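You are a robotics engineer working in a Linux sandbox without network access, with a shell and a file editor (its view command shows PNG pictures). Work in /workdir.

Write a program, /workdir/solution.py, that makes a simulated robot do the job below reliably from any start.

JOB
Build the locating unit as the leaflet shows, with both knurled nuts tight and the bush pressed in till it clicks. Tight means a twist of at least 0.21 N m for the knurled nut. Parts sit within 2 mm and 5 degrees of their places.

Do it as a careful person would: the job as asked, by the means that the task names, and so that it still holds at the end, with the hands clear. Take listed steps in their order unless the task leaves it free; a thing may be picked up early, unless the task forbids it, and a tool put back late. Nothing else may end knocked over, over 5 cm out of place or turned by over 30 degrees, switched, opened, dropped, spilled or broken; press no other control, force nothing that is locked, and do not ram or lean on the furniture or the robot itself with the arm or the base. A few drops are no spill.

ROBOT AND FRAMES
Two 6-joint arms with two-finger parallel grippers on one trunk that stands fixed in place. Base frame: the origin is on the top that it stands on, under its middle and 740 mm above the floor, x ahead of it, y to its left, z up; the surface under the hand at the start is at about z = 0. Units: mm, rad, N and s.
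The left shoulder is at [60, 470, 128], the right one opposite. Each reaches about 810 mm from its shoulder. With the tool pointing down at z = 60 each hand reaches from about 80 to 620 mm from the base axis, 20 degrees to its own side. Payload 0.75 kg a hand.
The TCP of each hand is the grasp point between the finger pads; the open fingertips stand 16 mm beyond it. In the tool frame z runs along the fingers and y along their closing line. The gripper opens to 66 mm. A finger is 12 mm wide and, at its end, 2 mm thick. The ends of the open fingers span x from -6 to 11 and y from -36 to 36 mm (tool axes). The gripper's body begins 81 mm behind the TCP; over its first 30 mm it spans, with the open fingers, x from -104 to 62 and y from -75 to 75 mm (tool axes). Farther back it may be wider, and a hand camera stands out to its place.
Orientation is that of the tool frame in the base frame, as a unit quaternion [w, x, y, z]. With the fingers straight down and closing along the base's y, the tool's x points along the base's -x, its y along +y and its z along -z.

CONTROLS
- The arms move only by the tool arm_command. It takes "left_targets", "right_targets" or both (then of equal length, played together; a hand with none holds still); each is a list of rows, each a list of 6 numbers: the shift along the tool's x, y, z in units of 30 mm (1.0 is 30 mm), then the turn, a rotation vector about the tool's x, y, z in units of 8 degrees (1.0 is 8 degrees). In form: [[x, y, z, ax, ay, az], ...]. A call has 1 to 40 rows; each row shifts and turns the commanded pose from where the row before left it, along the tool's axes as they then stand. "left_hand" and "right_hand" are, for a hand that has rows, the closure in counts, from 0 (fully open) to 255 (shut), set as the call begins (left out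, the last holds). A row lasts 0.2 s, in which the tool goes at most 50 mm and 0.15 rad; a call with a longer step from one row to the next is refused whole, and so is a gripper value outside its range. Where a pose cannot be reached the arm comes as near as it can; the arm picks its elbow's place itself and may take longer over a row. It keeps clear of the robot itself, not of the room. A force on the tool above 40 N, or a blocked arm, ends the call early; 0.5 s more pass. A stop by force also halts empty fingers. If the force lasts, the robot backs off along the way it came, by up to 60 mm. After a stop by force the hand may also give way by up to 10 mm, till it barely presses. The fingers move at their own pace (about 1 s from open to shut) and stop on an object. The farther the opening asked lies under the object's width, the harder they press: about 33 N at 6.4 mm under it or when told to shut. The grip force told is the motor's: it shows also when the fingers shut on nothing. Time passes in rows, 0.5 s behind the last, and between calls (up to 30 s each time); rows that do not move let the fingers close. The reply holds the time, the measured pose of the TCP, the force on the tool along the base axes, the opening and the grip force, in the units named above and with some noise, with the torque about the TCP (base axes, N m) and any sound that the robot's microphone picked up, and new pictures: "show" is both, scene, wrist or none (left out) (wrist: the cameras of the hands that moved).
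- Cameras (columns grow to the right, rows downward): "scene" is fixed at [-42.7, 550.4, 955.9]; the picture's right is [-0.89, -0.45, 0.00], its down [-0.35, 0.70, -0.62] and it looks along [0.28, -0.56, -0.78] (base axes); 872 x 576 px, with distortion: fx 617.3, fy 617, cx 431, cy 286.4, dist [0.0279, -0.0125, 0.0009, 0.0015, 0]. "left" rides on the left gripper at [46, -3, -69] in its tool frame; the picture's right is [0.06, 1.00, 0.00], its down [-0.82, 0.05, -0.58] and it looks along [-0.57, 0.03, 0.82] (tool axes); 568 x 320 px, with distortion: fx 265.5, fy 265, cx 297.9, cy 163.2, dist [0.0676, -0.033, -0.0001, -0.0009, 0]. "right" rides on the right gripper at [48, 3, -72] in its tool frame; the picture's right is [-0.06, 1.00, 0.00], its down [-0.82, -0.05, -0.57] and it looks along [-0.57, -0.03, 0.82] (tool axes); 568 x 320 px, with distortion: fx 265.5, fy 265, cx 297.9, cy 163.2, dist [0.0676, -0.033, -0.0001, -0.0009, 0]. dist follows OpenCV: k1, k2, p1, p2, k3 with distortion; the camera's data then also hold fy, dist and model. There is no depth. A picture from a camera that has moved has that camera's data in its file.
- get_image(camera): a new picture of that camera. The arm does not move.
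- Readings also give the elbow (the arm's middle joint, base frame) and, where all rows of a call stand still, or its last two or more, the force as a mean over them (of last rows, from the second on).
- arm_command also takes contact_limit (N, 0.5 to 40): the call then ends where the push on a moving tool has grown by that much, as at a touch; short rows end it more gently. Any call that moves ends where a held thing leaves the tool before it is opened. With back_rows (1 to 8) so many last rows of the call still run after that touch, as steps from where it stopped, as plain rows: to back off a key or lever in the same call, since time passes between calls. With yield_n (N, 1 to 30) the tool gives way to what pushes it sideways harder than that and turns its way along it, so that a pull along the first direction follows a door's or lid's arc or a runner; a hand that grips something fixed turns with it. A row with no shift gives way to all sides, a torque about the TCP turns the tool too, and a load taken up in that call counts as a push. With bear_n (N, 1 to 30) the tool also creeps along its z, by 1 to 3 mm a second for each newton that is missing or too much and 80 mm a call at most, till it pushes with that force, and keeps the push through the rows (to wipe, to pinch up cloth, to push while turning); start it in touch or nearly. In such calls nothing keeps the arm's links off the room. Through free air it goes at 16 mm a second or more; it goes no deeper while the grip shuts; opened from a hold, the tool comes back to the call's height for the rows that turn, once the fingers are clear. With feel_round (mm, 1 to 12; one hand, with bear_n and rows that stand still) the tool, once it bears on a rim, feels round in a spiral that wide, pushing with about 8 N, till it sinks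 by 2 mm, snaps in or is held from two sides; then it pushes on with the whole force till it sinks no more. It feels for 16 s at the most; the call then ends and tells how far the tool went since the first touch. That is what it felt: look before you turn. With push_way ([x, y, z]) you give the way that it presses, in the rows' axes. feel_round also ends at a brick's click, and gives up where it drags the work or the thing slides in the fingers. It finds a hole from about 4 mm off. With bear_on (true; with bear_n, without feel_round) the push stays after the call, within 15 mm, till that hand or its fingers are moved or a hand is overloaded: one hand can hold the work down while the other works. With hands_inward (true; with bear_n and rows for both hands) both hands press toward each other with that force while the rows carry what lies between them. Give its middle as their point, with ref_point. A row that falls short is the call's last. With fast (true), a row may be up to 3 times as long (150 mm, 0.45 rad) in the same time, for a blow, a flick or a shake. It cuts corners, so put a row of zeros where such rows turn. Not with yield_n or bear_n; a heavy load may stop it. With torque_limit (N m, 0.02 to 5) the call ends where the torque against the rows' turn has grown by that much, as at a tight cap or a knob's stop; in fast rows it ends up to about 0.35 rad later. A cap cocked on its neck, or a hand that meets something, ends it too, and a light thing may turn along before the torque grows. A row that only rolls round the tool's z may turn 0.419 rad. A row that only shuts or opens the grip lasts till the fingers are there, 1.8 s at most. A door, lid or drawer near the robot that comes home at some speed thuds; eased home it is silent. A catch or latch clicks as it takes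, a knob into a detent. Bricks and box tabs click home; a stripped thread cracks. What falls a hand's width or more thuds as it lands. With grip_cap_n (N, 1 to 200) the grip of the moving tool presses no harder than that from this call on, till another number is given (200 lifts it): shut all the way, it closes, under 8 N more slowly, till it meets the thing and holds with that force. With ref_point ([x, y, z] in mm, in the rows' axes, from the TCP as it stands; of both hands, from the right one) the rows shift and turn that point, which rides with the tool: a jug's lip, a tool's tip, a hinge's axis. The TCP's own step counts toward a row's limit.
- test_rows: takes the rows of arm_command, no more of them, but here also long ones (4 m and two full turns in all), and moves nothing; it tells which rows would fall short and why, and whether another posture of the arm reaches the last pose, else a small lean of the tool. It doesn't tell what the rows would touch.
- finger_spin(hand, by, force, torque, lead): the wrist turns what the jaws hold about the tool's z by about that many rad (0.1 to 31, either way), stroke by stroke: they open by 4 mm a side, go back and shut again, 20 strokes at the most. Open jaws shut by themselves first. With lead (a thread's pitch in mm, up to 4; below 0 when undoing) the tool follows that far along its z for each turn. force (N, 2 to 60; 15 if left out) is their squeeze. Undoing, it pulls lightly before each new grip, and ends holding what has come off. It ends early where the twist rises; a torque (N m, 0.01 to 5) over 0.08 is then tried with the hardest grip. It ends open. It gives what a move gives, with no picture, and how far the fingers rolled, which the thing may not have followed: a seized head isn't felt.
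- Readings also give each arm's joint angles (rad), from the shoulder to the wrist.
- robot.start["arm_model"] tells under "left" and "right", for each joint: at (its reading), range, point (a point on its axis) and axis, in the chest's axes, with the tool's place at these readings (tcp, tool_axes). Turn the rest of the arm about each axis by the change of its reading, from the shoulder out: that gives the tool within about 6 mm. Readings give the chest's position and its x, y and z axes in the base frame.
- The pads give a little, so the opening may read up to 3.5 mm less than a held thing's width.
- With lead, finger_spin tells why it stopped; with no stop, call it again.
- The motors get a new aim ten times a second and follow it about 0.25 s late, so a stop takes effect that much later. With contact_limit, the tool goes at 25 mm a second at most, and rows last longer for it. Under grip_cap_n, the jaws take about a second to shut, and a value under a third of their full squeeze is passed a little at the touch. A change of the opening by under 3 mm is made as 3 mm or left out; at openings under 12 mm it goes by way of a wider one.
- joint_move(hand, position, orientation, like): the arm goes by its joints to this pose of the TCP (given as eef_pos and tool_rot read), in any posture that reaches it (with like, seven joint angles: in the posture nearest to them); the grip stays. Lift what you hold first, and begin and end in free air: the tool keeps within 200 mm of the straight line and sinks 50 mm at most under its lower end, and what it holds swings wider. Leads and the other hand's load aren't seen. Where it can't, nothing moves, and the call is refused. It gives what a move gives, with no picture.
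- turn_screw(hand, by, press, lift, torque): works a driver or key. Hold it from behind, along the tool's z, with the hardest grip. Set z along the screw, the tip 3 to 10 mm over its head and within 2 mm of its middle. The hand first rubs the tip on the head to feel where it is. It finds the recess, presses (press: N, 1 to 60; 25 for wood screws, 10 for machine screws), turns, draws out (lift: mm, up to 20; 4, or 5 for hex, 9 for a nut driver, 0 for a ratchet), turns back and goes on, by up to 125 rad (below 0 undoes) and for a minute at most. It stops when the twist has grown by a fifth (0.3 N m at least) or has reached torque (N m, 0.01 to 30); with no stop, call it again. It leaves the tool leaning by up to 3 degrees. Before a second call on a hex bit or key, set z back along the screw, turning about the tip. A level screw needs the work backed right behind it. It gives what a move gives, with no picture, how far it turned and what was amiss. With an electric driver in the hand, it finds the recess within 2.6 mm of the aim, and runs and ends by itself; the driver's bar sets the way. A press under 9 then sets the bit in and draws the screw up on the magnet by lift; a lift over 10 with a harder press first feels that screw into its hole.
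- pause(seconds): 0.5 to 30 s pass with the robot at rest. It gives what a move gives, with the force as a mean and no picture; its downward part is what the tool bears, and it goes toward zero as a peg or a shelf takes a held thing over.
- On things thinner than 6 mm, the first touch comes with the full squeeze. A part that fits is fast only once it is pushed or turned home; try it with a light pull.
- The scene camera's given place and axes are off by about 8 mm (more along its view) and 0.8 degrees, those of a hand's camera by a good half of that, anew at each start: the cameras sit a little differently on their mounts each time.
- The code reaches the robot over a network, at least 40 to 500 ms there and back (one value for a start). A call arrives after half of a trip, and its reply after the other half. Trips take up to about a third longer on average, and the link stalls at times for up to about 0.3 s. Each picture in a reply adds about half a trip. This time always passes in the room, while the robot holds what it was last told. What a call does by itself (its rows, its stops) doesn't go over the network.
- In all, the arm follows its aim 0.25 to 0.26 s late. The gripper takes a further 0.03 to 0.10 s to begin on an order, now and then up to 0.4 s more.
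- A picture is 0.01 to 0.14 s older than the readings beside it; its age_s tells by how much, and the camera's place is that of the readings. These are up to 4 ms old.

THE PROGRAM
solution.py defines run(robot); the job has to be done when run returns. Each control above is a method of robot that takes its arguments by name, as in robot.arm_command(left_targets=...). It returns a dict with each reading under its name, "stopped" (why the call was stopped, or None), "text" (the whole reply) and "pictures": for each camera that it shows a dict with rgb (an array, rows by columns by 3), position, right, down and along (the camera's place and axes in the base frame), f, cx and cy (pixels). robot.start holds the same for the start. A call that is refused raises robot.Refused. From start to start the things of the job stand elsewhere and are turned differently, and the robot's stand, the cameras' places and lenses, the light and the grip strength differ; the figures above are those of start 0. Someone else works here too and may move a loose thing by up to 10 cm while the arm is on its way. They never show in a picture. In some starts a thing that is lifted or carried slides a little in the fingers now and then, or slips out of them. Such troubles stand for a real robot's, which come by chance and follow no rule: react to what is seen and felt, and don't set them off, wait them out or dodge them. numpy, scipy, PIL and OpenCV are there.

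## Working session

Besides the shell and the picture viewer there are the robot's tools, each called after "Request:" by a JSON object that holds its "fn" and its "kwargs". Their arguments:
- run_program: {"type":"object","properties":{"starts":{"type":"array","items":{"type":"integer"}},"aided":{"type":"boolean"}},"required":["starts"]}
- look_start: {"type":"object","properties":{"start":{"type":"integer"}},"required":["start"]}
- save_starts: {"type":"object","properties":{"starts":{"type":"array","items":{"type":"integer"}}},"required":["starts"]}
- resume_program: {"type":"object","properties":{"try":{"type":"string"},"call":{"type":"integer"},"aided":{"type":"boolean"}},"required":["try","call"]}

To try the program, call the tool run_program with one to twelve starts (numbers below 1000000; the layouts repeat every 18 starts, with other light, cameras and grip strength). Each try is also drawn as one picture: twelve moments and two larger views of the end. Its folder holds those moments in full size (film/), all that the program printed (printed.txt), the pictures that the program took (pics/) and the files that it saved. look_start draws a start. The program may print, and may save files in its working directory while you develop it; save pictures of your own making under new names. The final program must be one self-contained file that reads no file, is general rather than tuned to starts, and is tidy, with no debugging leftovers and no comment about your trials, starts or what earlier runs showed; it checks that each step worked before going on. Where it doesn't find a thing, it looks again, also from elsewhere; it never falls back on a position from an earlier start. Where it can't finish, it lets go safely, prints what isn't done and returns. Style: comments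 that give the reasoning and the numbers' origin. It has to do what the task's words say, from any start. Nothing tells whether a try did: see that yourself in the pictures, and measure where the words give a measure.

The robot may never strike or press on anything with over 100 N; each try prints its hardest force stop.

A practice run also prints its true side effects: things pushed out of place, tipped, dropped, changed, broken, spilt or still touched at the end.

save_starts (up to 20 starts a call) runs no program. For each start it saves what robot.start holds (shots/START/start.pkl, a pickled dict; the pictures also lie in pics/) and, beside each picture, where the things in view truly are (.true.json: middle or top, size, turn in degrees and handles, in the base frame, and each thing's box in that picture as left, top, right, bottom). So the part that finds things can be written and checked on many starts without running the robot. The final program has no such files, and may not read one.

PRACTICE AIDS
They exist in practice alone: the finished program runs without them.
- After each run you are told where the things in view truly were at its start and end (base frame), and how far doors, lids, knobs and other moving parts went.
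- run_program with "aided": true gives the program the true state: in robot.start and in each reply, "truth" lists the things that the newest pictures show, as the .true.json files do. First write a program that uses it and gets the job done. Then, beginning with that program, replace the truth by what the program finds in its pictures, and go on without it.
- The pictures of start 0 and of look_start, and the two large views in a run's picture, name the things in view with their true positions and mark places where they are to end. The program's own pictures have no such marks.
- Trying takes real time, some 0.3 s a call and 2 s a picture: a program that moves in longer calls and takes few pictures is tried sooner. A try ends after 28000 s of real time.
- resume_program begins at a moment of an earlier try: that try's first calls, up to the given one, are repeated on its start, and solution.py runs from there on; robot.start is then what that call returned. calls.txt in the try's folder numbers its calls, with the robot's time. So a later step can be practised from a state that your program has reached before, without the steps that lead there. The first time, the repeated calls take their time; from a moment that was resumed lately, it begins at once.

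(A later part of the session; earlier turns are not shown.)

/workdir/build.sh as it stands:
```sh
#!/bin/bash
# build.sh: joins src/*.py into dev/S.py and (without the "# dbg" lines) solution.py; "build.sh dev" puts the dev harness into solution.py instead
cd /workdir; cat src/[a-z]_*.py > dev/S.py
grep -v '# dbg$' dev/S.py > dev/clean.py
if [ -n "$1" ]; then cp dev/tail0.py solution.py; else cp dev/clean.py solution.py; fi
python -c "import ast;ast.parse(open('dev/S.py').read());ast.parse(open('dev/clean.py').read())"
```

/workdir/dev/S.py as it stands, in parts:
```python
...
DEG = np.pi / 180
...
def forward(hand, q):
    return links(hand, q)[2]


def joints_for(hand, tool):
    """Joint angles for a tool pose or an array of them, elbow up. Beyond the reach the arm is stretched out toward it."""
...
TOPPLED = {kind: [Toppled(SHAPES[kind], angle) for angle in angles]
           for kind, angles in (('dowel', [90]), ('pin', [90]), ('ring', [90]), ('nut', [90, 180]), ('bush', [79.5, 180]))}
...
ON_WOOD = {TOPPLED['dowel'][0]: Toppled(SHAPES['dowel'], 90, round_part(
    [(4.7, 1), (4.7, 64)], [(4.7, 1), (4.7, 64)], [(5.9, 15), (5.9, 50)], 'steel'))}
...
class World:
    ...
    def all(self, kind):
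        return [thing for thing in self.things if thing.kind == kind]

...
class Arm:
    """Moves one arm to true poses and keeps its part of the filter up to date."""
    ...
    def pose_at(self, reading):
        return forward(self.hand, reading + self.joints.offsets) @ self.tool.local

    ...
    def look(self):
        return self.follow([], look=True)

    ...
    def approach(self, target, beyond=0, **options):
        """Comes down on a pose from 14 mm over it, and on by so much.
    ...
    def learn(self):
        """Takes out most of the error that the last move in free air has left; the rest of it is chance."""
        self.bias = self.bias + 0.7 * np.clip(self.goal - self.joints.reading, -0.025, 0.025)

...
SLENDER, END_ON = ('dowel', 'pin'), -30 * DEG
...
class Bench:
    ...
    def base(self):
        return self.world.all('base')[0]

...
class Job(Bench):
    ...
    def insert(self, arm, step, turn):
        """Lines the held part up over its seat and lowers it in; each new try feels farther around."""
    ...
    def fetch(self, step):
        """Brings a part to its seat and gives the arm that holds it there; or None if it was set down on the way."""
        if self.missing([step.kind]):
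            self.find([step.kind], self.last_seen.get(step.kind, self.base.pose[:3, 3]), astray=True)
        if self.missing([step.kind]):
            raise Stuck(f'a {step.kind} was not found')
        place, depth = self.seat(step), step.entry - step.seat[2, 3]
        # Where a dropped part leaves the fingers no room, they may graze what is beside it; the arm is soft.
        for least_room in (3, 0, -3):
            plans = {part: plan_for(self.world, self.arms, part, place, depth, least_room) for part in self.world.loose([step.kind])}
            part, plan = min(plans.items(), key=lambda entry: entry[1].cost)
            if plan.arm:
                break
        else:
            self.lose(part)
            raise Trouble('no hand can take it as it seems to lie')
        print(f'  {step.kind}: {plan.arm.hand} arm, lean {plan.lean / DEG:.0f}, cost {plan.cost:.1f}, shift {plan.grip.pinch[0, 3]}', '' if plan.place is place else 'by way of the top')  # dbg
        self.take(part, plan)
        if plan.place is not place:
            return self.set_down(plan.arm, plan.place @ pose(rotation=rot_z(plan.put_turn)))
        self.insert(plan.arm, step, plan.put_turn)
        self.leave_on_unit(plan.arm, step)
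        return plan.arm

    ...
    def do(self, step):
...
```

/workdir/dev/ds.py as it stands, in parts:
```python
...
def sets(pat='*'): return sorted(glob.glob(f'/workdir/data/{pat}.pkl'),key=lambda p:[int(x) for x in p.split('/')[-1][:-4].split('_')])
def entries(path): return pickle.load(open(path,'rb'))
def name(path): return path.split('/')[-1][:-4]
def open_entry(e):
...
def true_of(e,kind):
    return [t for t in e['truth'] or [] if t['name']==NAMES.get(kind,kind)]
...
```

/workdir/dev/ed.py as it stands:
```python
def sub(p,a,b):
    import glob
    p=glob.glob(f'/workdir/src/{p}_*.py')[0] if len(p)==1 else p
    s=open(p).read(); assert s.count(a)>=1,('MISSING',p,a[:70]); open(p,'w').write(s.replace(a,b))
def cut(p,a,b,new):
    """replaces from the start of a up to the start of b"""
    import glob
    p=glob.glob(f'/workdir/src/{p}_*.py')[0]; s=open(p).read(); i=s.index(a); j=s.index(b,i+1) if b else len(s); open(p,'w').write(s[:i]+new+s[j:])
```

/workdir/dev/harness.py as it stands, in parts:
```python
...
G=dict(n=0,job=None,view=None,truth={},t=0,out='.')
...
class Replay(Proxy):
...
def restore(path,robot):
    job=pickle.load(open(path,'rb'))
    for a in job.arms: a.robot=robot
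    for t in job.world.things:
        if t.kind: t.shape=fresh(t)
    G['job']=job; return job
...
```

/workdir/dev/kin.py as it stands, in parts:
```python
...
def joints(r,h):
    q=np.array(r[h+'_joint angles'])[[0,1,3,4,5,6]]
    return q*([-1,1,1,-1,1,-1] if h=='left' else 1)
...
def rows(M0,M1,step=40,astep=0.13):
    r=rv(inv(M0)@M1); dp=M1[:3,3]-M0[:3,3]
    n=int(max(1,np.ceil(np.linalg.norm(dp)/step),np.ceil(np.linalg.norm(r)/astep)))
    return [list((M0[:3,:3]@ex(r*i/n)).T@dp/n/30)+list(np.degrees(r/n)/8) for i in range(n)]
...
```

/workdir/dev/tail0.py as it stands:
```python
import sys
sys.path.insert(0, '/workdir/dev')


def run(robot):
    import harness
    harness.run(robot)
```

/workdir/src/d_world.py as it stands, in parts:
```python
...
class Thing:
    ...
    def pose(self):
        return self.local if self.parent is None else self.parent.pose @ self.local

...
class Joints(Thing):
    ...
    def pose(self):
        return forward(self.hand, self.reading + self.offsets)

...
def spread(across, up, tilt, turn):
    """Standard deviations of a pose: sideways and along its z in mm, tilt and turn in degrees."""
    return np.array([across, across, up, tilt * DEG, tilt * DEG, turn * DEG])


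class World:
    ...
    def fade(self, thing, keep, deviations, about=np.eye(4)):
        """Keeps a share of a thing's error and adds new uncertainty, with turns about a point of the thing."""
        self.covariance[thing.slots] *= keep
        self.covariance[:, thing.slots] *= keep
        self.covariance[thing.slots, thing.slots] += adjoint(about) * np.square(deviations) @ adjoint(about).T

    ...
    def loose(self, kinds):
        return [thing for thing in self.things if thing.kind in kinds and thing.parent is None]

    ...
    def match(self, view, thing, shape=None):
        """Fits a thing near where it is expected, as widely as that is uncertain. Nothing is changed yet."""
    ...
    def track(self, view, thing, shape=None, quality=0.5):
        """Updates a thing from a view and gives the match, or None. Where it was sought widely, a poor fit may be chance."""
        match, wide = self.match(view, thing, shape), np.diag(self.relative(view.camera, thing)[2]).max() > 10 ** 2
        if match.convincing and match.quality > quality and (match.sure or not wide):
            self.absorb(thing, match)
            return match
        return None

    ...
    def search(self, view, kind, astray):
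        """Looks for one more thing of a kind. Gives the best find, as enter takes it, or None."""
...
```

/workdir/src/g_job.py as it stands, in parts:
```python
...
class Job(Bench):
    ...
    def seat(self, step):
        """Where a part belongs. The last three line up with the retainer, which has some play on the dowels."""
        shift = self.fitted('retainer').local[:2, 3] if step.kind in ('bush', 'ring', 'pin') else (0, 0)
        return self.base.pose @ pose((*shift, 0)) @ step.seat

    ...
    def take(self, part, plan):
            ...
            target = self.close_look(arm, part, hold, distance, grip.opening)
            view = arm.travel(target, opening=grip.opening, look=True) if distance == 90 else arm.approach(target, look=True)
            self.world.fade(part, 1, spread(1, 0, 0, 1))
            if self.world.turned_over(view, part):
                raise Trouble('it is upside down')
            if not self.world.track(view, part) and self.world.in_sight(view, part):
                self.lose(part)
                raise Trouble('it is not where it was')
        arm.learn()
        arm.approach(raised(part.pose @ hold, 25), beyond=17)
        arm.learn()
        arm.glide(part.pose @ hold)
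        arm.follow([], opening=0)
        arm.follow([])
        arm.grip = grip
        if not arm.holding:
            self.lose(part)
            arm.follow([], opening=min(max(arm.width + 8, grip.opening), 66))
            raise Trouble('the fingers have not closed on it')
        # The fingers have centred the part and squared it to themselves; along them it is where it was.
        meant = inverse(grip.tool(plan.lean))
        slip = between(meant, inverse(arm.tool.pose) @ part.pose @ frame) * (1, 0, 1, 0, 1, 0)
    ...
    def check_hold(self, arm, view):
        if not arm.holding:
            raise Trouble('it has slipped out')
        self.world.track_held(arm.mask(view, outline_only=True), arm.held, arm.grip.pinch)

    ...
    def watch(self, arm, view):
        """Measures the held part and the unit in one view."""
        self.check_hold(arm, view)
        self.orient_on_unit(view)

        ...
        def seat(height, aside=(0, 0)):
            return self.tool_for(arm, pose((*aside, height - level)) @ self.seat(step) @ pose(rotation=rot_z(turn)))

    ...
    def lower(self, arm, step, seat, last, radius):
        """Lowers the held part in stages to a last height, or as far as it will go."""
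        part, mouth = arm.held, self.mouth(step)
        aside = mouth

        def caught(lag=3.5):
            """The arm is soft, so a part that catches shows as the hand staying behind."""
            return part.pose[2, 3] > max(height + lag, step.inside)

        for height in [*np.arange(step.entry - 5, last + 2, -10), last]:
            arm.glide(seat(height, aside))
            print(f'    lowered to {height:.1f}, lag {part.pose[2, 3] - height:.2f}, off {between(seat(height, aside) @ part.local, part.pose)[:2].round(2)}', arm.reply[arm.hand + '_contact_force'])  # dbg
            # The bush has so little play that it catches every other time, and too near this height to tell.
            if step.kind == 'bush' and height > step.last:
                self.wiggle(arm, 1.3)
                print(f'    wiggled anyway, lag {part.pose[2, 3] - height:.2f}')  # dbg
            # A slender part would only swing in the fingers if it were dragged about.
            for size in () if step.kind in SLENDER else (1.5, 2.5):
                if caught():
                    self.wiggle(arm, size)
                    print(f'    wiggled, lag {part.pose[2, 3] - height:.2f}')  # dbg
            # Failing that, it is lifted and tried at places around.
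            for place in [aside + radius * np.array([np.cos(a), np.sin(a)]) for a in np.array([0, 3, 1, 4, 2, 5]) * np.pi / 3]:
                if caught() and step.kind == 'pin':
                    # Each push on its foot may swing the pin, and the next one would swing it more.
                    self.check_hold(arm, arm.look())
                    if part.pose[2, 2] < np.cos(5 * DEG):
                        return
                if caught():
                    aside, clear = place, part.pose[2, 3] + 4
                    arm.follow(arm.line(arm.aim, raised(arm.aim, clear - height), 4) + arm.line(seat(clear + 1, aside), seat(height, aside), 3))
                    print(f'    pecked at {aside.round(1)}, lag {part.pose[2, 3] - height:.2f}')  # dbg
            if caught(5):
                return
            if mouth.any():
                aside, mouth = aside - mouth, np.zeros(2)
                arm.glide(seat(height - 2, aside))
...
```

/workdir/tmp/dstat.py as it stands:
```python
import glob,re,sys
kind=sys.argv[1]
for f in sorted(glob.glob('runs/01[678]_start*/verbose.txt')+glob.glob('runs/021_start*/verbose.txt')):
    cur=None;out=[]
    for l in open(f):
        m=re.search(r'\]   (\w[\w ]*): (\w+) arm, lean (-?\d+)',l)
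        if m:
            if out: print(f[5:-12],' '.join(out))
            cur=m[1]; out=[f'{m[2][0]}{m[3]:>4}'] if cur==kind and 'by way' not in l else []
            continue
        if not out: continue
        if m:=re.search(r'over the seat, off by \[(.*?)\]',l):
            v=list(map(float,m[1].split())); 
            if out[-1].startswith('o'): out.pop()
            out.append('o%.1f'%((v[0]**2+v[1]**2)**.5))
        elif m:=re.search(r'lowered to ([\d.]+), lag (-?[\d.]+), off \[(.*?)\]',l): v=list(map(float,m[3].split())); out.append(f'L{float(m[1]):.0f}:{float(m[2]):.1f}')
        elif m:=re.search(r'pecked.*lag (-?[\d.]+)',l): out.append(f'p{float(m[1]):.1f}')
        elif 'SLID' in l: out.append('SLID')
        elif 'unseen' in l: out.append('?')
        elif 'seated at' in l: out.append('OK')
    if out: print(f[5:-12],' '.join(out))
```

```bash
cd /workdir && export OMP_NUM_THREADS=1 OPENBLAS_NUM_THREADS=1; export PYTHONPATH=$PYTHONPATH:/workdir/dev; cat > tmp/jq2.py <<'E'
import sys,importlib.util; sys.path.insert(0,'/workdir/dev')
RUN,st,a,b=sys.argv[1],sys.argv[2],int(sys.argv[3]),int(sys.argv[4])
def load(name,path):
    spec=importlib.util.spec_from_file_location(name,path); m=importlib.util.module_from_spec(spec); sys.modules[name]=m; spec.loader.exec_module(m); return m
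S=load('S',f'/workdir/runs/{RUN}_S.py'); cfg=load('cfg',f'/workdir/runs/{RUN}_cfg.py')
import harness as H, numpy as np, glob, pickle
S.print=H.print=lambda *a,**k:None; H.flush_view=lambda:None
ck=max(n for n in (int(f.split('/')[-1][:-4]) for f in glob.glob(f'/workdir/runs/{RUN}_start{st}/ck/*.pkl')) if n<=a)
R=H.Replay(H.load(f'/workdir/runs/{RUN}_start{st}'),ck); job=H.restore(f'/workdir/runs/{RUN}_start{st}/ck/{ck}.pkl',R)
f=S.Arm.follow
def follow(s,path,*A,**k):
    q0=s.joints.reading.copy(); r=f(s,path,*A,**k); n=H.G['n']
    if n>b: raise SystemExit
    if n>=a:
        c=S.joints_for(s.hand,s.command); q=s.joints.reading; I=lambda x:' '.join('%4.0f'%v for v in x*1e3)
        print(n,len(path),'q %.2f %.2f'%(q[1],q[2]),'moved',I((q-q0)[[0,1,2,4]]),'| q-goal',I((q-s.goal)[[0,1,2,4]]),'| q-cmd',I((q-c)[[0,1,2,4]]),'| way',s.way[[0,1,2,4]].astype(int),'bias',I(s.bias[[0,1,2,4]]),'err',(s.pose_at(q)-s.aim)[:3,3].round(1))
    return r
S.Arm.follow=follow
for step in job.steps:
    if not step.done: job.do(step)
E
python tmp/jq2.py 021 51 66 101; python tmp/jq2.py 021 51 124 131
```

```text
66 20 q -0.07 1.94 moved 1196  278  342 -972 | q-goal   -0    1   -1   -2 | q-cmd   -3    3   -2    4 | way [ 1  1  1 -1] bias    0    0    0    0 err [ 1.3 -0.2  0.1]
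67 11 q 0.03 1.99 moved   -3  104   45 -148 | q-goal   -3    3   -3   -0 | q-cmd   -5    5   -3    6 | way [ 1  1  1 -1] bias    0    0    0    0 err [ 0.9  0.4 -0. ]
68 13 q 0.08 2.04 moved   -0   46   55  -98 | q-goal   -3   -1   -5    8 | q-cmd   -7    3   -7   14 | way [ 1  1  1 -1] bias    2   -2    2    0 err [0.1 0.  1.3]
69 3 q 0.09 2.06 moved    4   16   17  -37 | q-goal    0   -0    0   -2 | q-cmd   -6    4   -5    9 | way [ 1  1  1 -1] bias    4   -1    5   -5 err [0.1 0.3 0. ]
70 0 q 0.09 2.06 moved   -0    1    1   -2 | q-goal    0    0    2   -4 | q-cmd   -6    4   -4    7 | way [ 1  1  1 -1] bias    4   -1    5   -5 err [ 0.   0.2 -0.5]
71 0 q 0.09 2.06 moved   -0    0   -0    0 | q-goal    0    1    1   -4 | q-cmd   -6    4   -4    7 | way [ 1  1  1 -1] bias    4   -1    5   -5 err [ 0.1  0.2 -0.5]
72 9 q 0.05 2.02 moved   -1  -39  -39   81 | q-goal   -1    6    3   -6 | q-cmd   -3   37   15   -6 | way [ 1 -1 -1  1] bias    0    0    0    0 err [-0.3  0.4 -2.7]
73 3 q 0.02 1.98 moved    1  -31  -37   66 | q-goal    0    5    2   -6 | q-cmd   -2   36   14   -6 | way [ 1 -1 -1  1] bias    0    0    0    0 err [ 0.3  0.4 -2.1]
74 23 q 0.72 0.83 moved  359  693 -1152  467 | q-goal   -2  -19    1   -3 | q-cmd   -5   31    1    3 | way [ 1 -1  1 -1] bias    0    0    0    0 err [ 0.7  0.1 11.7]
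75 10 q 0.76 0.92 moved    5   47   86  -92 | q-goal    2   17    4   -6 | q-cmd   -2   10    4   -2 | way [ 1  1  1 -1] bias    2   14   -1    2 err [  0.   -0.5 -11.1]
76 10 q 0.74 0.92 moved   -6  -19    5   -1 | q-goal   -3   -1    5   -6 | q-cmd   -6    5    8   -6 | way [ 1  1  1 -1] bias    0    2   -3    6 err [ 1.2 -0.6 -1.1]
77 10 q 0.74 0.92 moved    3   -2    2    4 | q-goal   -1   -4    9   -3 | q-cmd   -6    1   15   -7 | way [ 1  1  1 -1] bias    3    2   -7   10 err [ 0.  -1.3 -0.7]
78 9 q 0.75 0.91 moved    4   10  -14    8 | q-goal    2    6   -4    4 | q-cmd   -3    8    8   -3 | way [ 1  1  1 -1] bias    3    5  -13   12 err [-2.3  1.2 -2.1]
79 10 q 0.75 0.90 moved   -3   -4   -4    4 | q-goal   -1    1   -6    6 | q-cmd   -5    7    3    2 | way [ 1  1  1 -1] bias    1    1  -10   10 err [ 0.7 -0.1  1.4]
80 4 q 0.75 0.92 moved   -1    4   18  -34 | q-goal   -2   -2  -10   -2 | q-cmd   -7    5   -5   -2 | way [ 1  1  1 -1] bias    2    0   -6    6 err [1.6 2.2 4.9]
81 7 q 0.75 0.92 moved   -2    2   -5    7 | q-goal   -2   -3   -8    2 | q-cmd   -2    4   -3    2 | way [-1  1  1 -1] bias    2    0   -6    6 err [1.3 1.2 4.9]
82 7 q 0.74 0.93 moved    3   -8   17  -15 | q-goal   -4   -5   -4   -7 | q-cmd   -9    2    1   -7 | way [ 1  1  1 -1] bias    2    0   -6    6 err [3.9 0.7 4.6]
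83 7 q 0.76 0.92 moved   -1   11  -17   10 | q-goal   -3   -5   -1   -7 | q-cmd   -3    2    4   -6 | way [-1  1  1 -1] bias    2    0   -6    6 err [1.7 1.  3.7]
84 4 q 0.75 0.93 moved    1   -2    9  -21 | q-goal   -2  -12  -15    0 | q-cmd   -2   -5  -10    1 | way [-1  1  1 -1] bias    2    0   -6    6 err [ 1.7  3.5 13.1]
85 11 q 0.76 0.92 moved   -2    5   -7    1 | q-goal   -1  -11  -15   -2 | q-cmd   -1   -4  -10   -2 | way [-1  1  1 -1] bias    2    0   -6    6 err [ 2.2  3.8 12.7]
86 11 q 0.75 0.93 moved    4   -6   16  -10 | q-goal   -2  -10  -12   -5 | q-cmd   -7   -3   -7   -5 | way [ 1  1  1 -1] bias    2    0   -6    6 err [ 2.9  3.3 10.8]
87 10 q 0.77 0.91 moved   -4   14  -20   13 | q-goal   -3   -6  -12   -2 | q-cmd   -3    1   -7   -2 | way [-1  1  1 -1] bias    2    0   -6    6 err [3.  2.4 8.5]
88 9 q 0.75 0.96 moved    0  -20   41  -17 | q-goal   -3  -12    3   -6 | q-cmd   -3   -5    8   -6 | way [-1  1  1 -1] bias    2    0   -6    6 err [2.3 0.2 6.7]
89 7 q 0.76 0.92 moved    6   17  -33   26 | q-goal    1   -6  -10   10 | q-cmd   -4    1   -5   10 | way [ 1  1  1 -1] bias    2    0   -6    6 err [-0.4  0.9  6.5]
90 7 q 0.76 0.94 moved   -7   -7   19  -13 | q-goal   -2   -6   -4    3 | q-cmd   -2    1    1    3 | way [-1  1  1 -1] bias    2    0   -6    6 err [1.3 0.2 4.9]
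91 3 q 0.76 0.95 moved   -0    2    3  -13 | q-goal   -2   -9  -15    7 | q-cmd   -2   -2  -10    7 | way [-1  1  1 -1] bias    2    0   -6    6 err [ 2.   1.9 10.2]
92 9 q 0.76 0.95 moved   -2    3    1   -3 | q-goal   -1   -9   -7    1 | q-cmd   -1   -2   -2    1 | way [-1  1  1 -1] bias    2    0   -6    6 err [1.  1.8 8.1]
93 0 q 0.76 0.95 moved    0    1   -0   -0 | q-goal   -1   -9   -7    1 | q-cmd   -1   -2   -2    1 | way [-1  1  1 -1] bias    2    0   -6    6 err [1.  1.9 7.9]
94 12 q 0.76 0.87 moved   -0   -7  -72   96 | q-goal   -1    2    1   -0 | q-cmd   -1   53   19   -6 | way [-1 -1 -1  1] bias    2    0   -6    6 err [ 1.5 -1.  -1.8]
95 9 q 0.75 0.91 moved    8   -8   39  -33 | q-goal    1   -1    6   -2 | q-cmd   -3    6   11   -2 | way [ 1  1  1 -1] bias    2    0   -6    6 err [-0.9 -0.5 -1.6]
96 10 q 0.75 0.89 moved    2    7  -28   20 | q-goal    3    6  -21   16 | q-cmd   -1   12  -12   15 | way [ 1  1  1 -1] bias    1    1  -10    7 err [-1.1  1.8  3. ]
97 9 q 0.75 0.92 moved   -6   -7   36  -31 | q-goal   -4   -3   18  -17 | q-cmd   -5    7   13   -7 | way [ 1  1  1 -1] bias   -1   -3    5   -4 err [ 1.7 -1.5 -3.5]
98 9 q 0.75 0.91 moved    5    2  -17   16 | q-goal    1   -1    1   -2 | q-cmd   -3    8    8   -4 | way [ 1  1  1 -1] bias    2   -1   -8    8 err [-0.6  0.4  0.1]
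99 4 q 0.76 0.91 moved    0   13    5   -9 | q-goal    2    8  -18   18 | q-cmd   -2   16  -10   15 | way [ 1  1  1 -1] bias    1   -1   -8    9 err [-0.7  0.6  0.8]
100 4 q 0.76 0.94 moved    1    2   33  -39 | q-goal    3    3   -8    8 | q-cmd   -1   11    0    5 | way [ 1  1  1 -1] bias    1   -1   -8    9 err [-1.   0.6  0.2]
101 3 q 0.76 0.95 moved    0   -1    8  -16 | q-goal    3   -2  -13   10 | q-cmd   -0    6   -5    7 | way [ 1  1  1 -1] bias    1   -1   -8    9 err [-0.8  1.8  5.4]
124 3 q 0.66 1.02 moved    1  -19  -34   47 | q-goal    3   -1   12  -17 | q-cmd    0   45   25  -17 | way [ 1 -1 -1  1] bias    0    0    0    0 err [-0.6  1.2 -3.6]
125 29 q 0.72 0.86 moved  245   59 -152 -566 | q-goal    2  -15   13   -9 | q-cmd   -0   36   13   -3 | way [ 1 -1  1 -1] bias    0    0    0    0 err [-1.  -0.4  4.5]
126 10 q 0.74 0.92 moved   -5   22   59  -88 | q-goal   -1   -2  -11   -6 | q-cmd   -2   -5   -2   -6 | way [ 1  1  1 -1] bias   -2   10   -9    6 err [1.1 3.5 5.6]
127 9 q 0.73 0.95 moved   -1  -11   23  -14 | q-goal   -2   -8    3  -11 | q-cmd   -3  -12    4  -15 | way [ 1  1  1 -1] bias   -1   11   -2   10 err [0.7 1.7 4.9]
128 9 q 0.76 0.92 moved   -6   33  -30   50 | q-goal    2   13  -10    9 | q-cmd   -1    3   -7   -3 | way [ 1  1  1 -1] bias    0   17   -3   18 err [-0.3  0.1 -5. ]
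129 4 q 0.75 0.95 moved   -1  -15   35  -40 | q-goal    2   -1   -9    6 | q-cmd    1   -2  -14    1 | way [ 1  1  1 -1] bias   -1    8    4   11 err [-1.1  1.7  3.8]
130 5 q 0.75 0.96 moved   -3   -2    5    0 | q-goal    1   -7    2    3 | q-cmd    5   -8   -2   -2 | way [-1  1  1 -1] bias   -1    8    4   11 err [-1.  -0.5  3.2]
131 4 q 0.74 0.97 moved    2   -2   17  -37 | q-goal    3  -16   -1   -7 | q-cmd    6  -17   -5  -12 | way [-1  1  1 -1] bias   -1    8    4   11 err [-1.2  3.4 10.8]
```

```bash
cd /workdir && cat > tmp/ostat.py <<'E'
import glob,re,numpy as np,collections
D=collections.defaultdict(list)
for f in sorted(glob.glob('runs/018_start*/verbose.txt')+glob.glob('runs/021_start*/verbose.txt')):
    k=0
    for l in open(f):
        if re.search(r'arm, lean',l): k=0
        elif m:=re.search(r'over the seat, off by \[(.*?)\]',l):
            D[k].append(list(map(float,m[1].split()))); k+=1
        elif 'lowered' in l: k=10
for k in range(5):
    a=np.array(D[k]); r=np.hypot(a[:,0],a[:,1])
    print(k,len(a),'lateral med %.2f p90 %.2f'%(np.median(r),np.percentile(r,90)),'z mean %.2f sd %.2f'%(a[:,2].mean(),a[:,2].std()),'z<-4: %d z>4: %d'%((a[:,2]<-4).sum(),(a[:,2]>4).sum()),np.sort(a[:,2])[:8])
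E
python tmp/ostat.py; python tmp/dstat.py pin | grep -v "^01[67]" | cut -c1-170
```

```text
0 281 lateral med 1.26 p90 2.57 z mean -0.72 sd 2.60 z<-4: 29 z>4: 4 [-11.42 -10.22 -10.21  -8.45  -7.78  -7.57  -7.54  -6.97]
1 216 lateral med 0.81 p90 1.65 z mean -0.19 sd 2.07 z<-4: 9 z>4: 7 [-7.71 -6.6  -5.94 -5.71 -5.14 -4.81 -4.3  -4.27]
2 96 lateral med 0.82 p90 1.45 z mean -0.17 sd 2.05 z<-4: 7 z>4: 3 [-5.58 -5.25 -4.63 -4.4  -4.38 -4.34 -4.24 -3.73]
3 28 lateral med 1.01 p90 1.66 z mean 0.56 sd 1.62 z<-4: 0 z>4: 1 [-2.52 -2.25 -1.21 -0.89 -0.81 -0.6  -0.16 -0.16]
4 8 lateral med 0.86 p90 1.88 z mean 0.43 sd 1.00 z<-4: 0 z>4: 0 [-1.36 -0.38  0.11  0.26  0.46  0.89  1.36  2.13]
018_start19 l  15 o0.9 L87:-0.8 L77:-0.0 L67:0.0 L64:0.6 OK
018_start20 l   0 o0.9 L87:0.3 L77:-0.8 L67:-0.1 L64:1.8 OK
018_start23 r  25 o1.1 L87:2.3 L77:1.4 L67:2.1 L64:1.8 OK
018_start24 r  20 o0.3 L87:1.0 L77:-2.7 L67:-1.4 L64:2.0 OK
018_start28 r  -5 o0.7 L87:-1.2 L77:-3.3 L67:-1.9 L64:1.4 OK
018_start29 r -10 o2.1 L87:5.7 p5.9 p1.5 L77:2.8 L67:5.2 L64:3.7 OK
018_start33 l -10 o1.1 SLID o0.8 L87:1.4 L77:-2.5 L67:-1.6 L64:1.9 OK
018_start34 l   0 o0.4 L87:0.3 L77:0.4 L67:0.8 L64:3.3 OK
018_start35 r  20 o0.8 L87:2.6 L77:1.1 L67:0.4 L64:2.2 OK
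021_start47 r -10
021_start47 r -10 o0.6 L87:-1.4 L77:0.7 L67:3.2 L64:4.2 OK
021_start48 r  20 o0.4 L87:-0.9 L77:-3.4 L67:-1.9 L64:1.6 OK
021_start49 r   0 o0.8 L87:-3.0 L77:0.8 L67:2.3 L64:2.6 OK
021_start50 r -10 o0.5 L87:-2.4 L77:-1.1 L67:0.3 L64:1.6 OK
021_start52 l   0 o0.5 L87:0.2 L77:0.9 L67:-1.0 L64:2.2 OK
021_start53 r  20 o0.4 L87:-1.4 L77:0.2 L67:1.6 L64:1.5 OK
021_start54 r   0 o0.3 L87:1.6 L77:0.6 L67:-0.4 L64:2.2 OK
021_start55 l  15 o0.8 L87:-0.7 L77:1.1 L67:0.3 L64:1.9 OK
021_start56 l   0 o0.6 L87:0.2 L77:1.0 L67:1.2 L64:1.9 OK
021_start57 r -55 o0.4 L87:-1.3 L77:1.5 L67:-1.0 L64:1.6 OK
```

```bash
cd /workdir && export OMP_NUM_THREADS=1 OPENBLAS_NUM_THREADS=1; export PYTHONPATH=$PYTHONPATH:/workdir/dev; cat > tmp/jq3.py <<'E'
import sys,importlib.util,traceback,pickle; sys.path.insert(0,'/workdir/dev')
RUN=sys.argv[1]
def load(name,path):
    spec=importlib.util.spec_from_file_location(name,path); m=importlib.util.module_from_spec(spec); sys.modules[name]=m; spec.loader.exec_module(m); return m
S=load('S',f'/workdir/runs/{RUN}_S.py'); cfg=load('cfg',f'/workdir/runs/{RUN}_cfg.py')
import harness as H, numpy as np, glob
S.print=H.print=lambda *a,**k:None; H.flush_view=lambda:None
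f=S.Arm.follow; D=[]
def follow(s,path,*A,**k):
    q0=s.joints.reading.copy(); r=f(s,path,*A,**k)
    st=[x.name for x in traceback.extract_stack() if x.name in('take','insert','lower','approach','travel','glide','set_down','come_over','wiggle','look')]
    D.append(dict(n=H.G['n'],st='/'.join(st),hand=s.hand,q=s.joints.reading.copy(),q0=q0,goal=s.goal.copy(),way=s.way.copy(),bias=s.bias.copy(),held=s.held and s.held.kind,path=np.array(path)))
    return r
S.Arm.follow=follow
for st in sys.argv[2:]:
    D.clear()
    ck=min(int(f.split('/')[-1][:-4]) for f in glob.glob(f'/workdir/runs/{RUN}_start{st}/ck/*.pkl'))
    R=H.Replay(H.load(f'/workdir/runs/{RUN}_start{st}'),ck); job=H.restore(f'/workdir/runs/{RUN}_start{st}/ck/{ck}.pkl',R)
    try:
        for step in job.steps:
            if not step.done: job.do(step)
    except (SystemExit,S.Stuck) as e: print(e)
    pickle.dump(D,open(f'/workdir/tmp/jq_{st}.pkl','wb')); print(st,len(D),flush=True)
E
(timeout 560 python tmp/jq3.py 021 51 52 48 53 56 > tmp/o1.txt 2>&1 & timeout 560 python tmp/jq3.py 021 55 50 49 54 57 > tmp/o2.txt 2>&1; wait); cat tmp/o1.txt tmp/o2.txt
```

```text
a dowel was not found
51 106
52 360
48 358
53 435
56 376
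55 397
50 362
49 346
54 368
57 329
```

```bash
cd /workdir && export OMP_NUM_THREADS=1 OPENBLAS_NUM_THREADS=1; export PYTHONPATH=$PYTHONPATH:/workdir/dev; cat > tmp/jq4.py <<'E'
import S,pickle,glob,numpy as np
E={'with':[],'without':[],'same way only':[],'same and moved':[]}; rows=[]
for f in glob.glob('/workdir/tmp/jq_*.pkl'):
    D=pickle.load(open(f,'rb'))
    for a,b in zip(D,D[1:]):
        if a['st']=='insert/travel' and b['st']=='insert/approach':
            P=lambda q:S.forward(b['hand'],q)[:3,3]
            same=a['way']==b['way']
            E['with'].append(P(b['q'])-P(b['goal'])); E['without'].append(P(b['q']-b['bias'])-P(b['goal'])); E['same way only'].append(P(b['q']-b['bias']*~same)-P(b['goal']))
            rows.append((E['with'][-1][2],E['without'][-1][2],f[-6:-4],b['n'],b['held'],a['way'][1:3],b['way'][1:3],(b['bias'][1:3]*1e3).round(),b['q'][2].round(2)))
for k,v in E.items():
    if not v: continue
    a=np.array(v); r=np.hypot(a[:,0],a[:,1]); print(k,len(a),'lat med %.2f p90 %.2f'%(np.median(r),np.percentile(r,90)),'z mean %.2f sd %.2f'%(a[:,2].mean(),a[:,2].std()),np.sort(a[:,2])[:6].round(1),np.sort(a[:,2])[-4:].round(1))
for r in sorted(rows,key=lambda r:r[0])[:14]: print('%.1f %.1f'%r[:2],*r[2:])
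E
python tmp/jq4.py
```

```text
with 119 lat med 1.24 p90 2.59 z mean -0.46 sd 2.71 [-11.2  -9.7  -7.9  -6.5  -6.4  -5.5] [3.4 3.5 5.3 5.7]
without 119 lat med 1.86 p90 4.19 z mean -0.88 sd 3.33 [-11.1 -10.2  -9.   -7.8  -7.4  -7. ] [4.2 4.2 7.1 8.9]
same way only 119 lat med 1.54 p90 4.33 z mean 0.01 sd 3.46 [-9.6 -7.7 -7.7 -6.6 -6.5 -6.1] [ 7.   7.7  9.3 12. ]
-11.2 -3.0 51 75 dowel [-1.  1.] [1. 1.] [14. -1.] 0.92
-9.7 -11.1 53 428 bush [ 1. -1.] [1. 1.] [-12.  17.] 0.94
-7.9 -4.7 57 200 washer [-1.  1.] [1. 1.] [ 0. 10.] 0.92
-6.5 -7.4 57 125 blue shim [ 1. -1.] [1. 1.] [-10.  15.] 0.89
-6.4 -6.2 56 77 dowel [ 1. -1.] [1. 1.] [-2.  5.] 0.85
-5.5 0.3 48 67 dowel [-1.  1.] [1. 1.] [7. 5.] 0.87
-5.2 -6.5 57 333 bush [ 1. -1.] [1. 1.] [-13.  17.] 1.1
-5.2 0.2 53 151 red shim [-1.  1.] [1. 1.] [11. -1.] 0.9
-4.8 -1.2 53 55 dowel [-1.  1.] [1. 1.] [-2. 14.] 0.9
-4.4 -10.2 54 159 retainer [ 1. -1.] [1. 1.] [-7. -5.] 0.9
-4.3 0.6 49 144 red shim [-1.  1.] [1. 1.] [ 15. -12.] 0.86
-4.0 2.6 52 467 ring [-1.  1.] [1. 1.] [10.  0.] 0.88
-3.9 -7.8 53 191 retainer [ 1. -1.] [1. 1.] [-11.   5.] 1.15
-3.7 -1.8 57 67 dowel [-1.  1.] [1. 1.] [-3. 12.] 1.03
```

```bash
cd /workdir && export OMP_NUM_THREADS=1 OPENBLAS_NUM_THREADS=1; export PYTHONPATH=$PYTHONPATH:/workdir/dev; cat > tmp/e3.py <<'E'
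from ed import *
sub('g','''        arm.learn()
        arm.tried.append(seat(level))
''','''        arm.learn()
        # The first stroke down may end up to 11 mm low, so it is made with room to spare.
        self.watch(arm, arm.approach(seat(step.entry + 12), look=True))
        arm.learn()
        arm.tried.append(seat(level))
''')
sub('g','''        for height in [*np.arange(step.entry - 5, last + 2, -10), last]:
''','''        # A slender part swings in the fingers under a push on its foot, so its stages are short.
        for height in [*np.arange(step.entry - 5, last + 2, -5 if step.kind in SLENDER else -10), last]:
''')
sub('g','''            # A slender part would only swing in the fingers if it were dragged about.
''','''            # Nor may a slender part be dragged about.
''')
sub('g','''                if caught() and step.kind == 'pin':
                    # Each push on its foot may swing the pin, and the next one would swing it more.
                    self.check_hold(arm, arm.look())
                    if part.pose[2, 2] < np.cos(5 * DEG):
                        return
''','''                if caught() and step.kind in SLENDER:
                    # Once it is aslant, each further push would swing it more.
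                    self.check_hold(arm, arm.look())
                    if part.pose[2, 2] < np.cos(4 * DEG):
                        return
''')
E
python tmp/e3.py; ./build.sh dev; sed -n '/def lower/,/def wiggle/p' src/g_job.py
```

```text
    def lower(self, arm, step, seat, last, radius):
        """Lowers the held part in stages to a last height, or as far as it will go."""
        part, mouth = arm.held, self.mouth(step)
        aside = mouth

        def caught(lag=3.5):
            """The arm is soft, so a part that catches shows as the hand staying behind."""
            return part.pose[2, 3] > max(height + lag, step.inside)

        # A slender part swings in the fingers under a push on its foot, so its stages are short.
        for height in [*np.arange(step.entry - 5, last + 2, -5 if step.kind in SLENDER else -10), last]:
            arm.glide(seat(height, aside))
            print(f'    lowered to {height:.1f}, lag {part.pose[2, 3] - height:.2f}, off {between(seat(height, aside) @ part.local, part.pose)[:2].round(2)}', arm.reply[arm.hand + '_contact_force'])  # dbg
            # The bush has so little play that it catches every other time, and too near this height to tell.
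            if step.kind == 'bush' and height > step.last:
                self.wiggle(arm, 1.3)
                print(f'    wiggled anyway, lag {part.pose[2, 3] - height:.2f}')  # dbg
            # Nor may a slender part be dragged about.
            for size in () if step.kind in SLENDER else (1.5, 2.5):
                if caught():
                    self.wiggle(arm, size)
                    print(f'    wiggled, lag {part.pose[2, 3] - height:.2f}')  # dbg
            # Failing that, it is lifted and tried at places around.
            for place in [aside + radius * np.array([np.cos(a), np.sin(a)]) for a in np.array([0, 3, 1, 4, 2, 5]) * np.pi / 3]:
                if caught() and step.kind in SLENDER:
                    # Once it is aslant, each further push would swing it more.
                    self.check_hold(arm, arm.look())
                    if part.pose[2, 2] < np.cos(4 * DEG):
                        return
                if caught():
                    aside, clear = place, part.pose[2, 3] + 4
                    arm.follow(arm.line(arm.aim, raised(arm.aim, clear - height), 4) + arm.line(seat(clear + 1, aside), seat(height, aside), 3))
                    print(f'    pecked at {aside.round(1)}, lag {part.pose[2, 3] - height:.2f}')  # dbg
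            if caught(5):
                return
            if mouth.any():
                aside, mouth = aside - mouth, np.zeros(2)
                arm.glide(seat(height - 2, aside))

    @staticmethod
    def wiggle(arm, radius):
```

```bash
cd /workdir && export OMP_NUM_THREADS=1 OPENBLAS_NUM_THREADS=1; export PYTHONPATH=$PYTHONPATH:/workdir/dev; cat > tmp/e4.py <<'E'
from ed import *
sub('g','''            part, plan = min(plans.items(), key=lambda entry: entry[1].cost)
''','''            # One that has fallen on the base comes first, as it would be in its twin's way.
            part, plan = min(plans.items(), key=lambda entry: entry[1].cost + 50 * (np.linalg.norm((entry[0].pose - self.base.pose)[:2, 3]) > 90))
''')
E
python tmp/e4.py; ./build.sh dev; cat > tmp/ly.py <<'E'
import ds,S,sys,numpy as np
for path in [p for a in sys.argv[1:] for p in ds.sets(a)]:
    for e in ds.entries(path):
        if not any(t['tilt']>80 for t in ds.true_of(e,'dowel')): continue
        W,arm,v=ds.open_entry(e)
        parts=[t for t in W.loose(['dowel']) if isinstance(t.shape,S.Toppled)]
        if not parts: continue
        for l in W.all('base')+W.all('board'): W.track(v,l)
        for p in parts:
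            d=min(np.linalg.norm(np.array(t['centre'][:2])-p.pose[:2,3]) for t in ds.true_of(e,'dowel'))
            if 'take' in e['phase']: W.fade(p,1,S.spread(1,0,0,1))
            a,b=W.match(v,p,S.TOPPLED['dowel'][0]),W.match(v,p,S.ON_WOOD[S.TOPPLED['dowel'][0]])
            if a.seen>.3: print(ds.name(path),e['n'],e['phase'][-14:],'z%.0f'%p.pose[2,3],'true' if d<20 else 'FALSE','d %.0f seen %.2f plain q %.2f r %.2f s %.1f | hue q %.2f r %.2f s %.1f'%(a.pose[2,3],a.seen,a.quality,a.rims,a.strain,b.quality,b.rims,b.strain))
E
python tmp/ly.py 021_51 021_40 '018_*' 017_19 017_23 017_25 017_30 2>&1 | head -90
```

```text
021_51 115 fetch/confirm z24 true d 209 seen 1.00 plain q 0.66 r 0.53 s 0.8 | hue q 0.22 r 0.07 s 3.4
021_51 125 fetch/insert z24 true d 190 seen 0.49 plain q 0.44 r 0.35 s 1.3 | hue q 0.11 r 0.11 s 1.8
021_51 126 fetch/insert z24 true d 162 seen 0.35 plain q 0.59 r 0.20 s 7.6 | hue q 0.31 r 0.20 s 1.9
021_51 128 fetch/insert z24 FALSE d 149 seen 0.58 plain q 0.25 r 0.20 s 3.3 | hue q 0.11 r 0.17 s 0.4
021_51 135 fetch/insert z24 true d 130 seen 0.54 plain q 0.16 r 0.19 s 2.4 | hue q 0.04 r 0.00 s 0.6
021_51 137 withdraw z24 true d 154 seen 0.91 plain q 0.24 r 0.26 s 3.9 | hue q 0.19 r 0.20 s 0.8
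021_51 139 check_seat z24 true d 153 seen 0.86 plain q 0.21 r 0.08 s 0.9 | hue q 0.09 r 0.00 s 0.3
021_51 142 check_seat z24 true d 144 seen 0.56 plain q 0.19 r 0.07 s 1.8 | hue q 0.20 r 0.00 s 0.4
021_51 143 check_seat z24 true d 153 seen 0.86 plain q 0.28 r 0.18 s 1.8 | hue q 0.13 r 0.06 s 1.5
021_51 147 fetch/survey z24 true d 226 seen 0.99 plain q 0.19 r 0.09 s 0.6 | hue q 0.15 r 0.14 s 0.7
021_51 148 fetch/confirm z24 true d 208 seen 1.00 plain q 0.23 r 0.11 s 0.5 | hue q 0.11 r 0.01 s 0.3
021_51 149 fetch/confirm z-0 true d 206 seen 0.75 plain q 0.91 r 1.00 s 3.5 | hue q 0.49 r 0.41 s 1.3
021_51 153 fetch/confirm z24 true d 202 seen 0.82 plain q 0.62 r 0.19 s 2.3 | hue q 0.42 r 0.06 s 3.5
021_51 154 fetch/confirm z24 true d 252 seen 0.84 plain q 0.57 r 0.19 s 6.1 | hue q 0.21 r 0.08 s 1.9
021_51 154 fetch/confirm z0 true d 205 seen 0.74 plain q 0.93 r 1.00 s 3.8 | hue q 0.51 r 0.59 s 2.3
021_51 155 fetch/survey z24 true d 232 seen 0.94 plain q 0.52 r 0.08 s 1.3 | hue q 0.31 r 0.06 s 3.7
021_51 158 fetch/confirm z0 FALSE d 208 seen 0.93 plain q 0.30 r 0.25 s 4.9 | hue q 0.07 r 0.17 s 0.9
021_51 160 fetch/confirm z-0 true d 204 seen 0.74 plain q 0.89 r 0.90 s 3.3 | hue q 0.49 r 0.47 s 3.0
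021_51 162 fetch/survey z24 true d 237 seen 0.79 plain q 0.85 r 0.77 s 1.1 | hue q 0.46 r 0.12 s 5.6
021_51 173 fetch/survey z24 true d 196 seen 0.38 plain q 0.61 r 0.41 s 1.6 | hue q 0.33 r 0.19 s 2.4
021_51 174 fetch/confirm z24 FALSE d 194 seen 1.00 plain q 0.26 r 0.47 s 4.0 | hue q 0.00 r 0.00 s 0.8
017_19 108 fetch/confirm z-0 true d 200 seen 1.00 plain q 0.59 r 0.68 s 1.8 | hue q 0.82 r 0.60 s 2.6
017_19 110 fetch/confirm z0 true d 214 seen 1.00 plain q 0.57 r 0.71 s 1.4 | hue q 0.75 r 0.47 s 4.8
017_19 112 fetch/confirm z23 FALSE d 208 seen 0.92 plain q 0.36 r 0.16 s 6.8 | hue q 0.00 r 0.00 s 1.4
017_19 114 fetch/confirm z23 FALSE d 205 seen 0.64 plain q 0.74 r 0.50 s 9.3 | hue q 0.01 r 0.01 s 2.2
017_23 107 fetch/confirm z24 FALSE d 209 seen 1.00 plain q 0.72 r 0.31 s 2.0 | hue q 0.05 r 0.00 s 0.5
017_23 108 fetch/take z24 FALSE d 182 seen 1.00 plain q 0.49 r 0.40 s 2.8 | hue q 0.32 r 0.07 s 5.2
017_23 109 fetch/take z25 FALSE d 142 seen 1.00 plain q 0.45 r 0.43 s 1.6 | hue q 0.33 r 0.10 s 6.4
017_23 121 fetch/confirm z24 FALSE d 200 seen 1.00 plain q 0.32 r 0.19 s 4.1 | hue q 0.00 r 0.00 s 0.0
017_23 125 fetch/confirm z21 FALSE d 201 seen 1.00 plain q 0.36 r 0.21 s 4.1 | hue q 0.27 r 0.03 s 3.4
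017_23 128 fetch/confirm z24 FALSE d 201 seen 1.00 plain q 0.42 r 0.48 s 3.6 | hue q 0.00 r 0.00 s 0.1
017_23 145 fetch/confirm z0 FALSE d 233 seen 0.82 plain q 0.74 r 0.58 s 1.8 | hue q 0.42 r 0.34 s 3.9
017_23 202 fetch/survey z-0 FALSE d 486 seen 0.37 plain q 0.44 r 0.46 s 1.2 | hue q 0.36 r 0.41 s 0.7
017_23 207 fetch/confirm z-0 true d 199 seen 1.00 plain q 0.82 r 0.67 s 3.5 | hue q 0.71 r 0.43 s 1.9
017_23 210 fetch/confirm z24 FALSE d 203 seen 1.00 plain q 0.83 r 0.52 s 1.9 | hue q 0.04 r 0.00 s 0.7
017_23 211 fetch/take z24 FALSE d 159 seen 0.55 plain q 0.35 r 0.45 s 3.1 | hue q 0.37 r 0.12 s 5.0
017_23 212 fetch/take z24 FALSE d 120 seen 0.58 plain q 0.60 r 0.50 s 1.4 | hue q 0.38 r 0.12 s 6.6
017_23 217 fetch/confirm z24 FALSE d 202 seen 1.00 plain q 0.71 r 0.07 s 2.9 | hue q 0.05 r 0.01 s 0.5
017_23 223 fetch/take z-0 FALSE d 181 seen 0.64 plain q 0.63 r 0.33 s 3.5 | hue q 0.33 r 0.04 s 0.9
017_23 224 fetch/take z-0 FALSE d 144 seen 0.73 plain q 0.44 r 0.38 s 3.7 | hue q 0.34 r 0.04 s 1.1
017_23 229 fetch/survey z24 FALSE d 308 seen 1.00 plain q 0.79 r 0.38 s 1.8 | hue q 0.04 r 0.01 s 1.0
017_23 230 fetch/confirm z0 FALSE d 213 seen 0.50 plain q 0.44 r 0.28 s 3.1 | hue q 0.79 r 0.20 s 7.2
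017_23 239 fetch/confirm z0 FALSE d 215 seen 0.41 plain q 0.56 r 0.21 s 14.4 | hue q 0.11 r 0.20 s 5.1
017_23 240 fetch/confirm z0 FALSE d 203 seen 0.88 plain q 0.47 r 0.26 s 6.3 | hue q 0.20 r 0.10 s 2.3
017_23 241 fetch/survey z24 FALSE d 404 seen 0.97 plain q 0.77 r 0.39 s 3.6 | hue q 0.00 r 0.00 s 5.4
017_23 242 fetch/confirm z-0 FALSE d 251 seen 0.46 plain q 0.89 r 1.00 s 0.7 | hue q 0.45 r 0.00 s 2.4
017_23 248 fetch/take z0 FALSE d 184 seen 0.63 plain q 0.71 r 0.73 s 1.7 | hue q 0.34 r 0.04 s 1.0
017_23 249 fetch/take z0 FALSE d 144 seen 0.62 plain q 0.60 r 0.52 s 0.8 | hue q 0.37 r 0.05 s 1.4
017_23 260 fetch/take z0 FALSE d 161 seen 0.59 plain q 0.56 r 0.73 s 1.8 | hue q 0.40 r 0.17 s 2.2
017_23 261 fetch/take z0 FALSE d 119 seen 0.60 plain q 0.56 r 0.56 s 0.9 | hue q 0.42 r 0.22 s 1.3
017_23 276 fetch/take z0 FALSE d 183 seen 0.30 plain q 0.97 r 1.00 s 4.0 | hue q 0.34 r 0.04 s 2.6
017_23 288 fetch/confirm z-0 FALSE d 205 seen 0.33 plain q 0.97 r 0.75 s 9.0 | hue q 0.79 r 0.20 s 5.2
017_23 289 fetch/confirm z24 FALSE d 234 seen 0.46 plain q 0.54 r 0.00 s 4.3 | hue q 0.37 r 0.18 s 4.7
017_23 289 fetch/confirm z-0 FALSE d 196 seen 0.92 plain q 0.26 r 0.27 s 3.2 | hue q 0.11 r 0.11 s 2.6
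017_23 296 fetch/survey z25 FALSE d 306 seen 0.40 plain q 0.94 r 0.00 s 0.1 | hue q 0.05 r 0.00 s 0.8
017_23 299 fetch/survey z25 FALSE d 190 seen 1.00 plain q 0.74 r 0.15 s 4.9 | hue q 0.02 r 0.01 s 1.6
017_23 300 fetch/confirm z24 FALSE d 204 seen 1.00 plain q 0.54 r 0.68 s 4.0 | hue q 0.57 r 0.65 s 3.0
017_23 301 fetch/survey z25 FALSE d 411 seen 0.97 plain q 0.74 r 0.42 s 5.3 | hue q 0.05 r 0.00 s 4.1
017_23 302 fetch/confirm z-0 FALSE d 216 seen 0.64 plain q 0.45 r 0.50 s 6.9 | hue q 0.00 r 0.00 s 0.0
017_23 305 fetch/confirm z0 FALSE d 201 seen 0.55 plain q 0.24 r 0.26 s 3.4 | hue q 0.54 r 0.32 s 6.0
017_25 91 fetch/confirm z24 FALSE d 213 seen 1.00 plain q 0.47 r 0.31 s 1.4 | hue q 0.33 r 0.10 s 5.5
017_25 99 fetch/confirm z24 FALSE d 212 seen 1.00 plain q 0.26 r 0.10 s 2.3 | hue q 0.29 r 0.03 s 5.3
017_25 101 fetch/confirm z0 true d 208 seen 1.00 plain q 0.73 r 0.57 s 6.9 | hue q 0.67 r 0.47 s 6.2
017_25 105 fetch/confirm z-0 true d 200 seen 1.00 plain q 0.75 r 0.63 s 0.9 | hue q 0.75 r 0.60 s 1.4
017_25 112 fetch/confirm z24 FALSE d 198 seen 1.00 plain q 0.83 r 0.42 s 6.4 | hue q 0.07 r 0.04 s 1.6
017_25 114 fetch/take z24 FALSE d 155 seen 0.55 plain q 0.38 r 0.38 s 5.4 | hue q 0.00 r 0.00 s 0.0
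017_25 119 fetch/confirm z0 true d 210 seen 1.00 plain q 0.66 r 0.62 s 5.8 | hue q 0.65 r 0.33 s 4.5
017_25 123 fetch/confirm z24 FALSE d 198 seen 1.00 plain q 0.77 r 0.20 s 3.8 | hue q 0.09 r 0.06 s 2.6
017_25 124 fetch/take z24 FALSE d 171 seen 0.78 plain q 0.43 r 0.38 s 3.1 | hue q 0.11 r 0.04 s 2.1
017_25 140 fetch/confirm z-0 FALSE d 202 seen 0.51 plain q 0.49 r 0.17 s 4.4 | hue q 0.62 r 0.11 s 2.7
017_25 151 fetch/confirm z0 FALSE d 191 seen 0.70 plain q 0.34 r 0.68 s 7.2 | hue q 0.00 r 0.00 s 0.0
017_25 154 fetch/confirm z-0 true d 198 seen 1.00 plain q 0.40 r 0.42 s 6.7 | hue q 0.58 r 0.35 s 4.6
017_25 156 fetch/confirm z24 FALSE d 213 seen 1.00 plain q 0.60 r 0.16 s 1.1 | hue q 0.11 r 0.03 s 2.8
017_25 157 fetch/take z24 FALSE d 182 seen 1.00 plain q 0.38 r 0.36 s 5.2 | hue q 0.01 r 0.01 s 1.8
017_25 163 fetch/confirm z24 FALSE d 197 seen 1.00 plain q 0.50 r 0.25 s 1.4 | hue q 0.33 r 0.10 s 5.3
017_25 165 fetch/confirm z24 FALSE d 213 seen 1.00 plain q 0.74 r 0.36 s 1.4 | hue q 0.07 r 0.03 s 1.2
017_25 172 fetch/confirm z24 FALSE d 197 seen 1.00 plain q 0.83 r 0.42 s 2.9 | hue q 0.10 r 0.04 s 1.9
017_25 173 fetch/take z25 FALSE d 161 seen 0.60 plain q 0.38 r 0.45 s 3.1 | hue q 0.02 r 0.00 s 2.3
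017_25 179 fetch/confirm z24 FALSE d 196 seen 1.00 plain q 0.45 r 0.20 s 3.6 | hue q 0.33 r 0.10 s 4.8
017_25 183 fetch/confirm z0 FALSE d 198 seen 0.83 plain q 0.26 r 0.35 s 3.3 | hue q 0.11 r 0.19 s 1.7
017_25 186 fetch/confirm z-0 true d 199 seen 1.00 plain q 0.53 r 0.50 s 5.8 | hue q 0.66 r 0.47 s 4.5
017_25 194 fetch/confirm z24 FALSE d 213 seen 1.00 plain q 0.73 r 0.35 s 2.9 | hue q 0.06 r 0.02 s 0.7
017_25 230 fetch/confirm z22 FALSE d 213 seen 1.00 plain q 0.19 r 0.20 s 2.8 | hue q 0.07 r 0.16 s 2.0
017_25 232 fetch/confirm z24 FALSE d 213 seen 1.00 plain q 0.73 r 0.34 s 0.9 | hue q 0.07 r 0.03 s 1.1
017_25 242 fetch/confirm z-0 true d 211 seen 1.00 plain q 0.75 r 0.51 s 4.4 | hue q 0.80 r 0.56 s 4.6
017_25 243 fetch/take z-0 true d 160 seen 0.60 plain q 0.68 r 0.81 s 2.3 | hue q 0.93 r 0.76 s 3.0
017_25 244 fetch/take z-0 true d 122 seen 0.66 plain q 0.89 r 1.00 s 2.8 | hue q 0.68 r 0.76 s 3.5
017_25 259 fetch/confirm z0 true d 201 seen 1.00 plain q 0.74 r 0.54 s 1.7 | hue q 0.72 r 0.49 s 2.4
017_30 83 fetch/confirm z0 true d 199 seen 1.00 plain q 0.62 r 0.25 s 8.1 | hue q 0.64 r 0.45 s 1.8
017_30 86 fetch/confirm z24 FALSE d 205 seen 1.00 plain q 0.45 r 0.14 s 3.5 | hue q 0.46 r 0.36 s 2.4
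```

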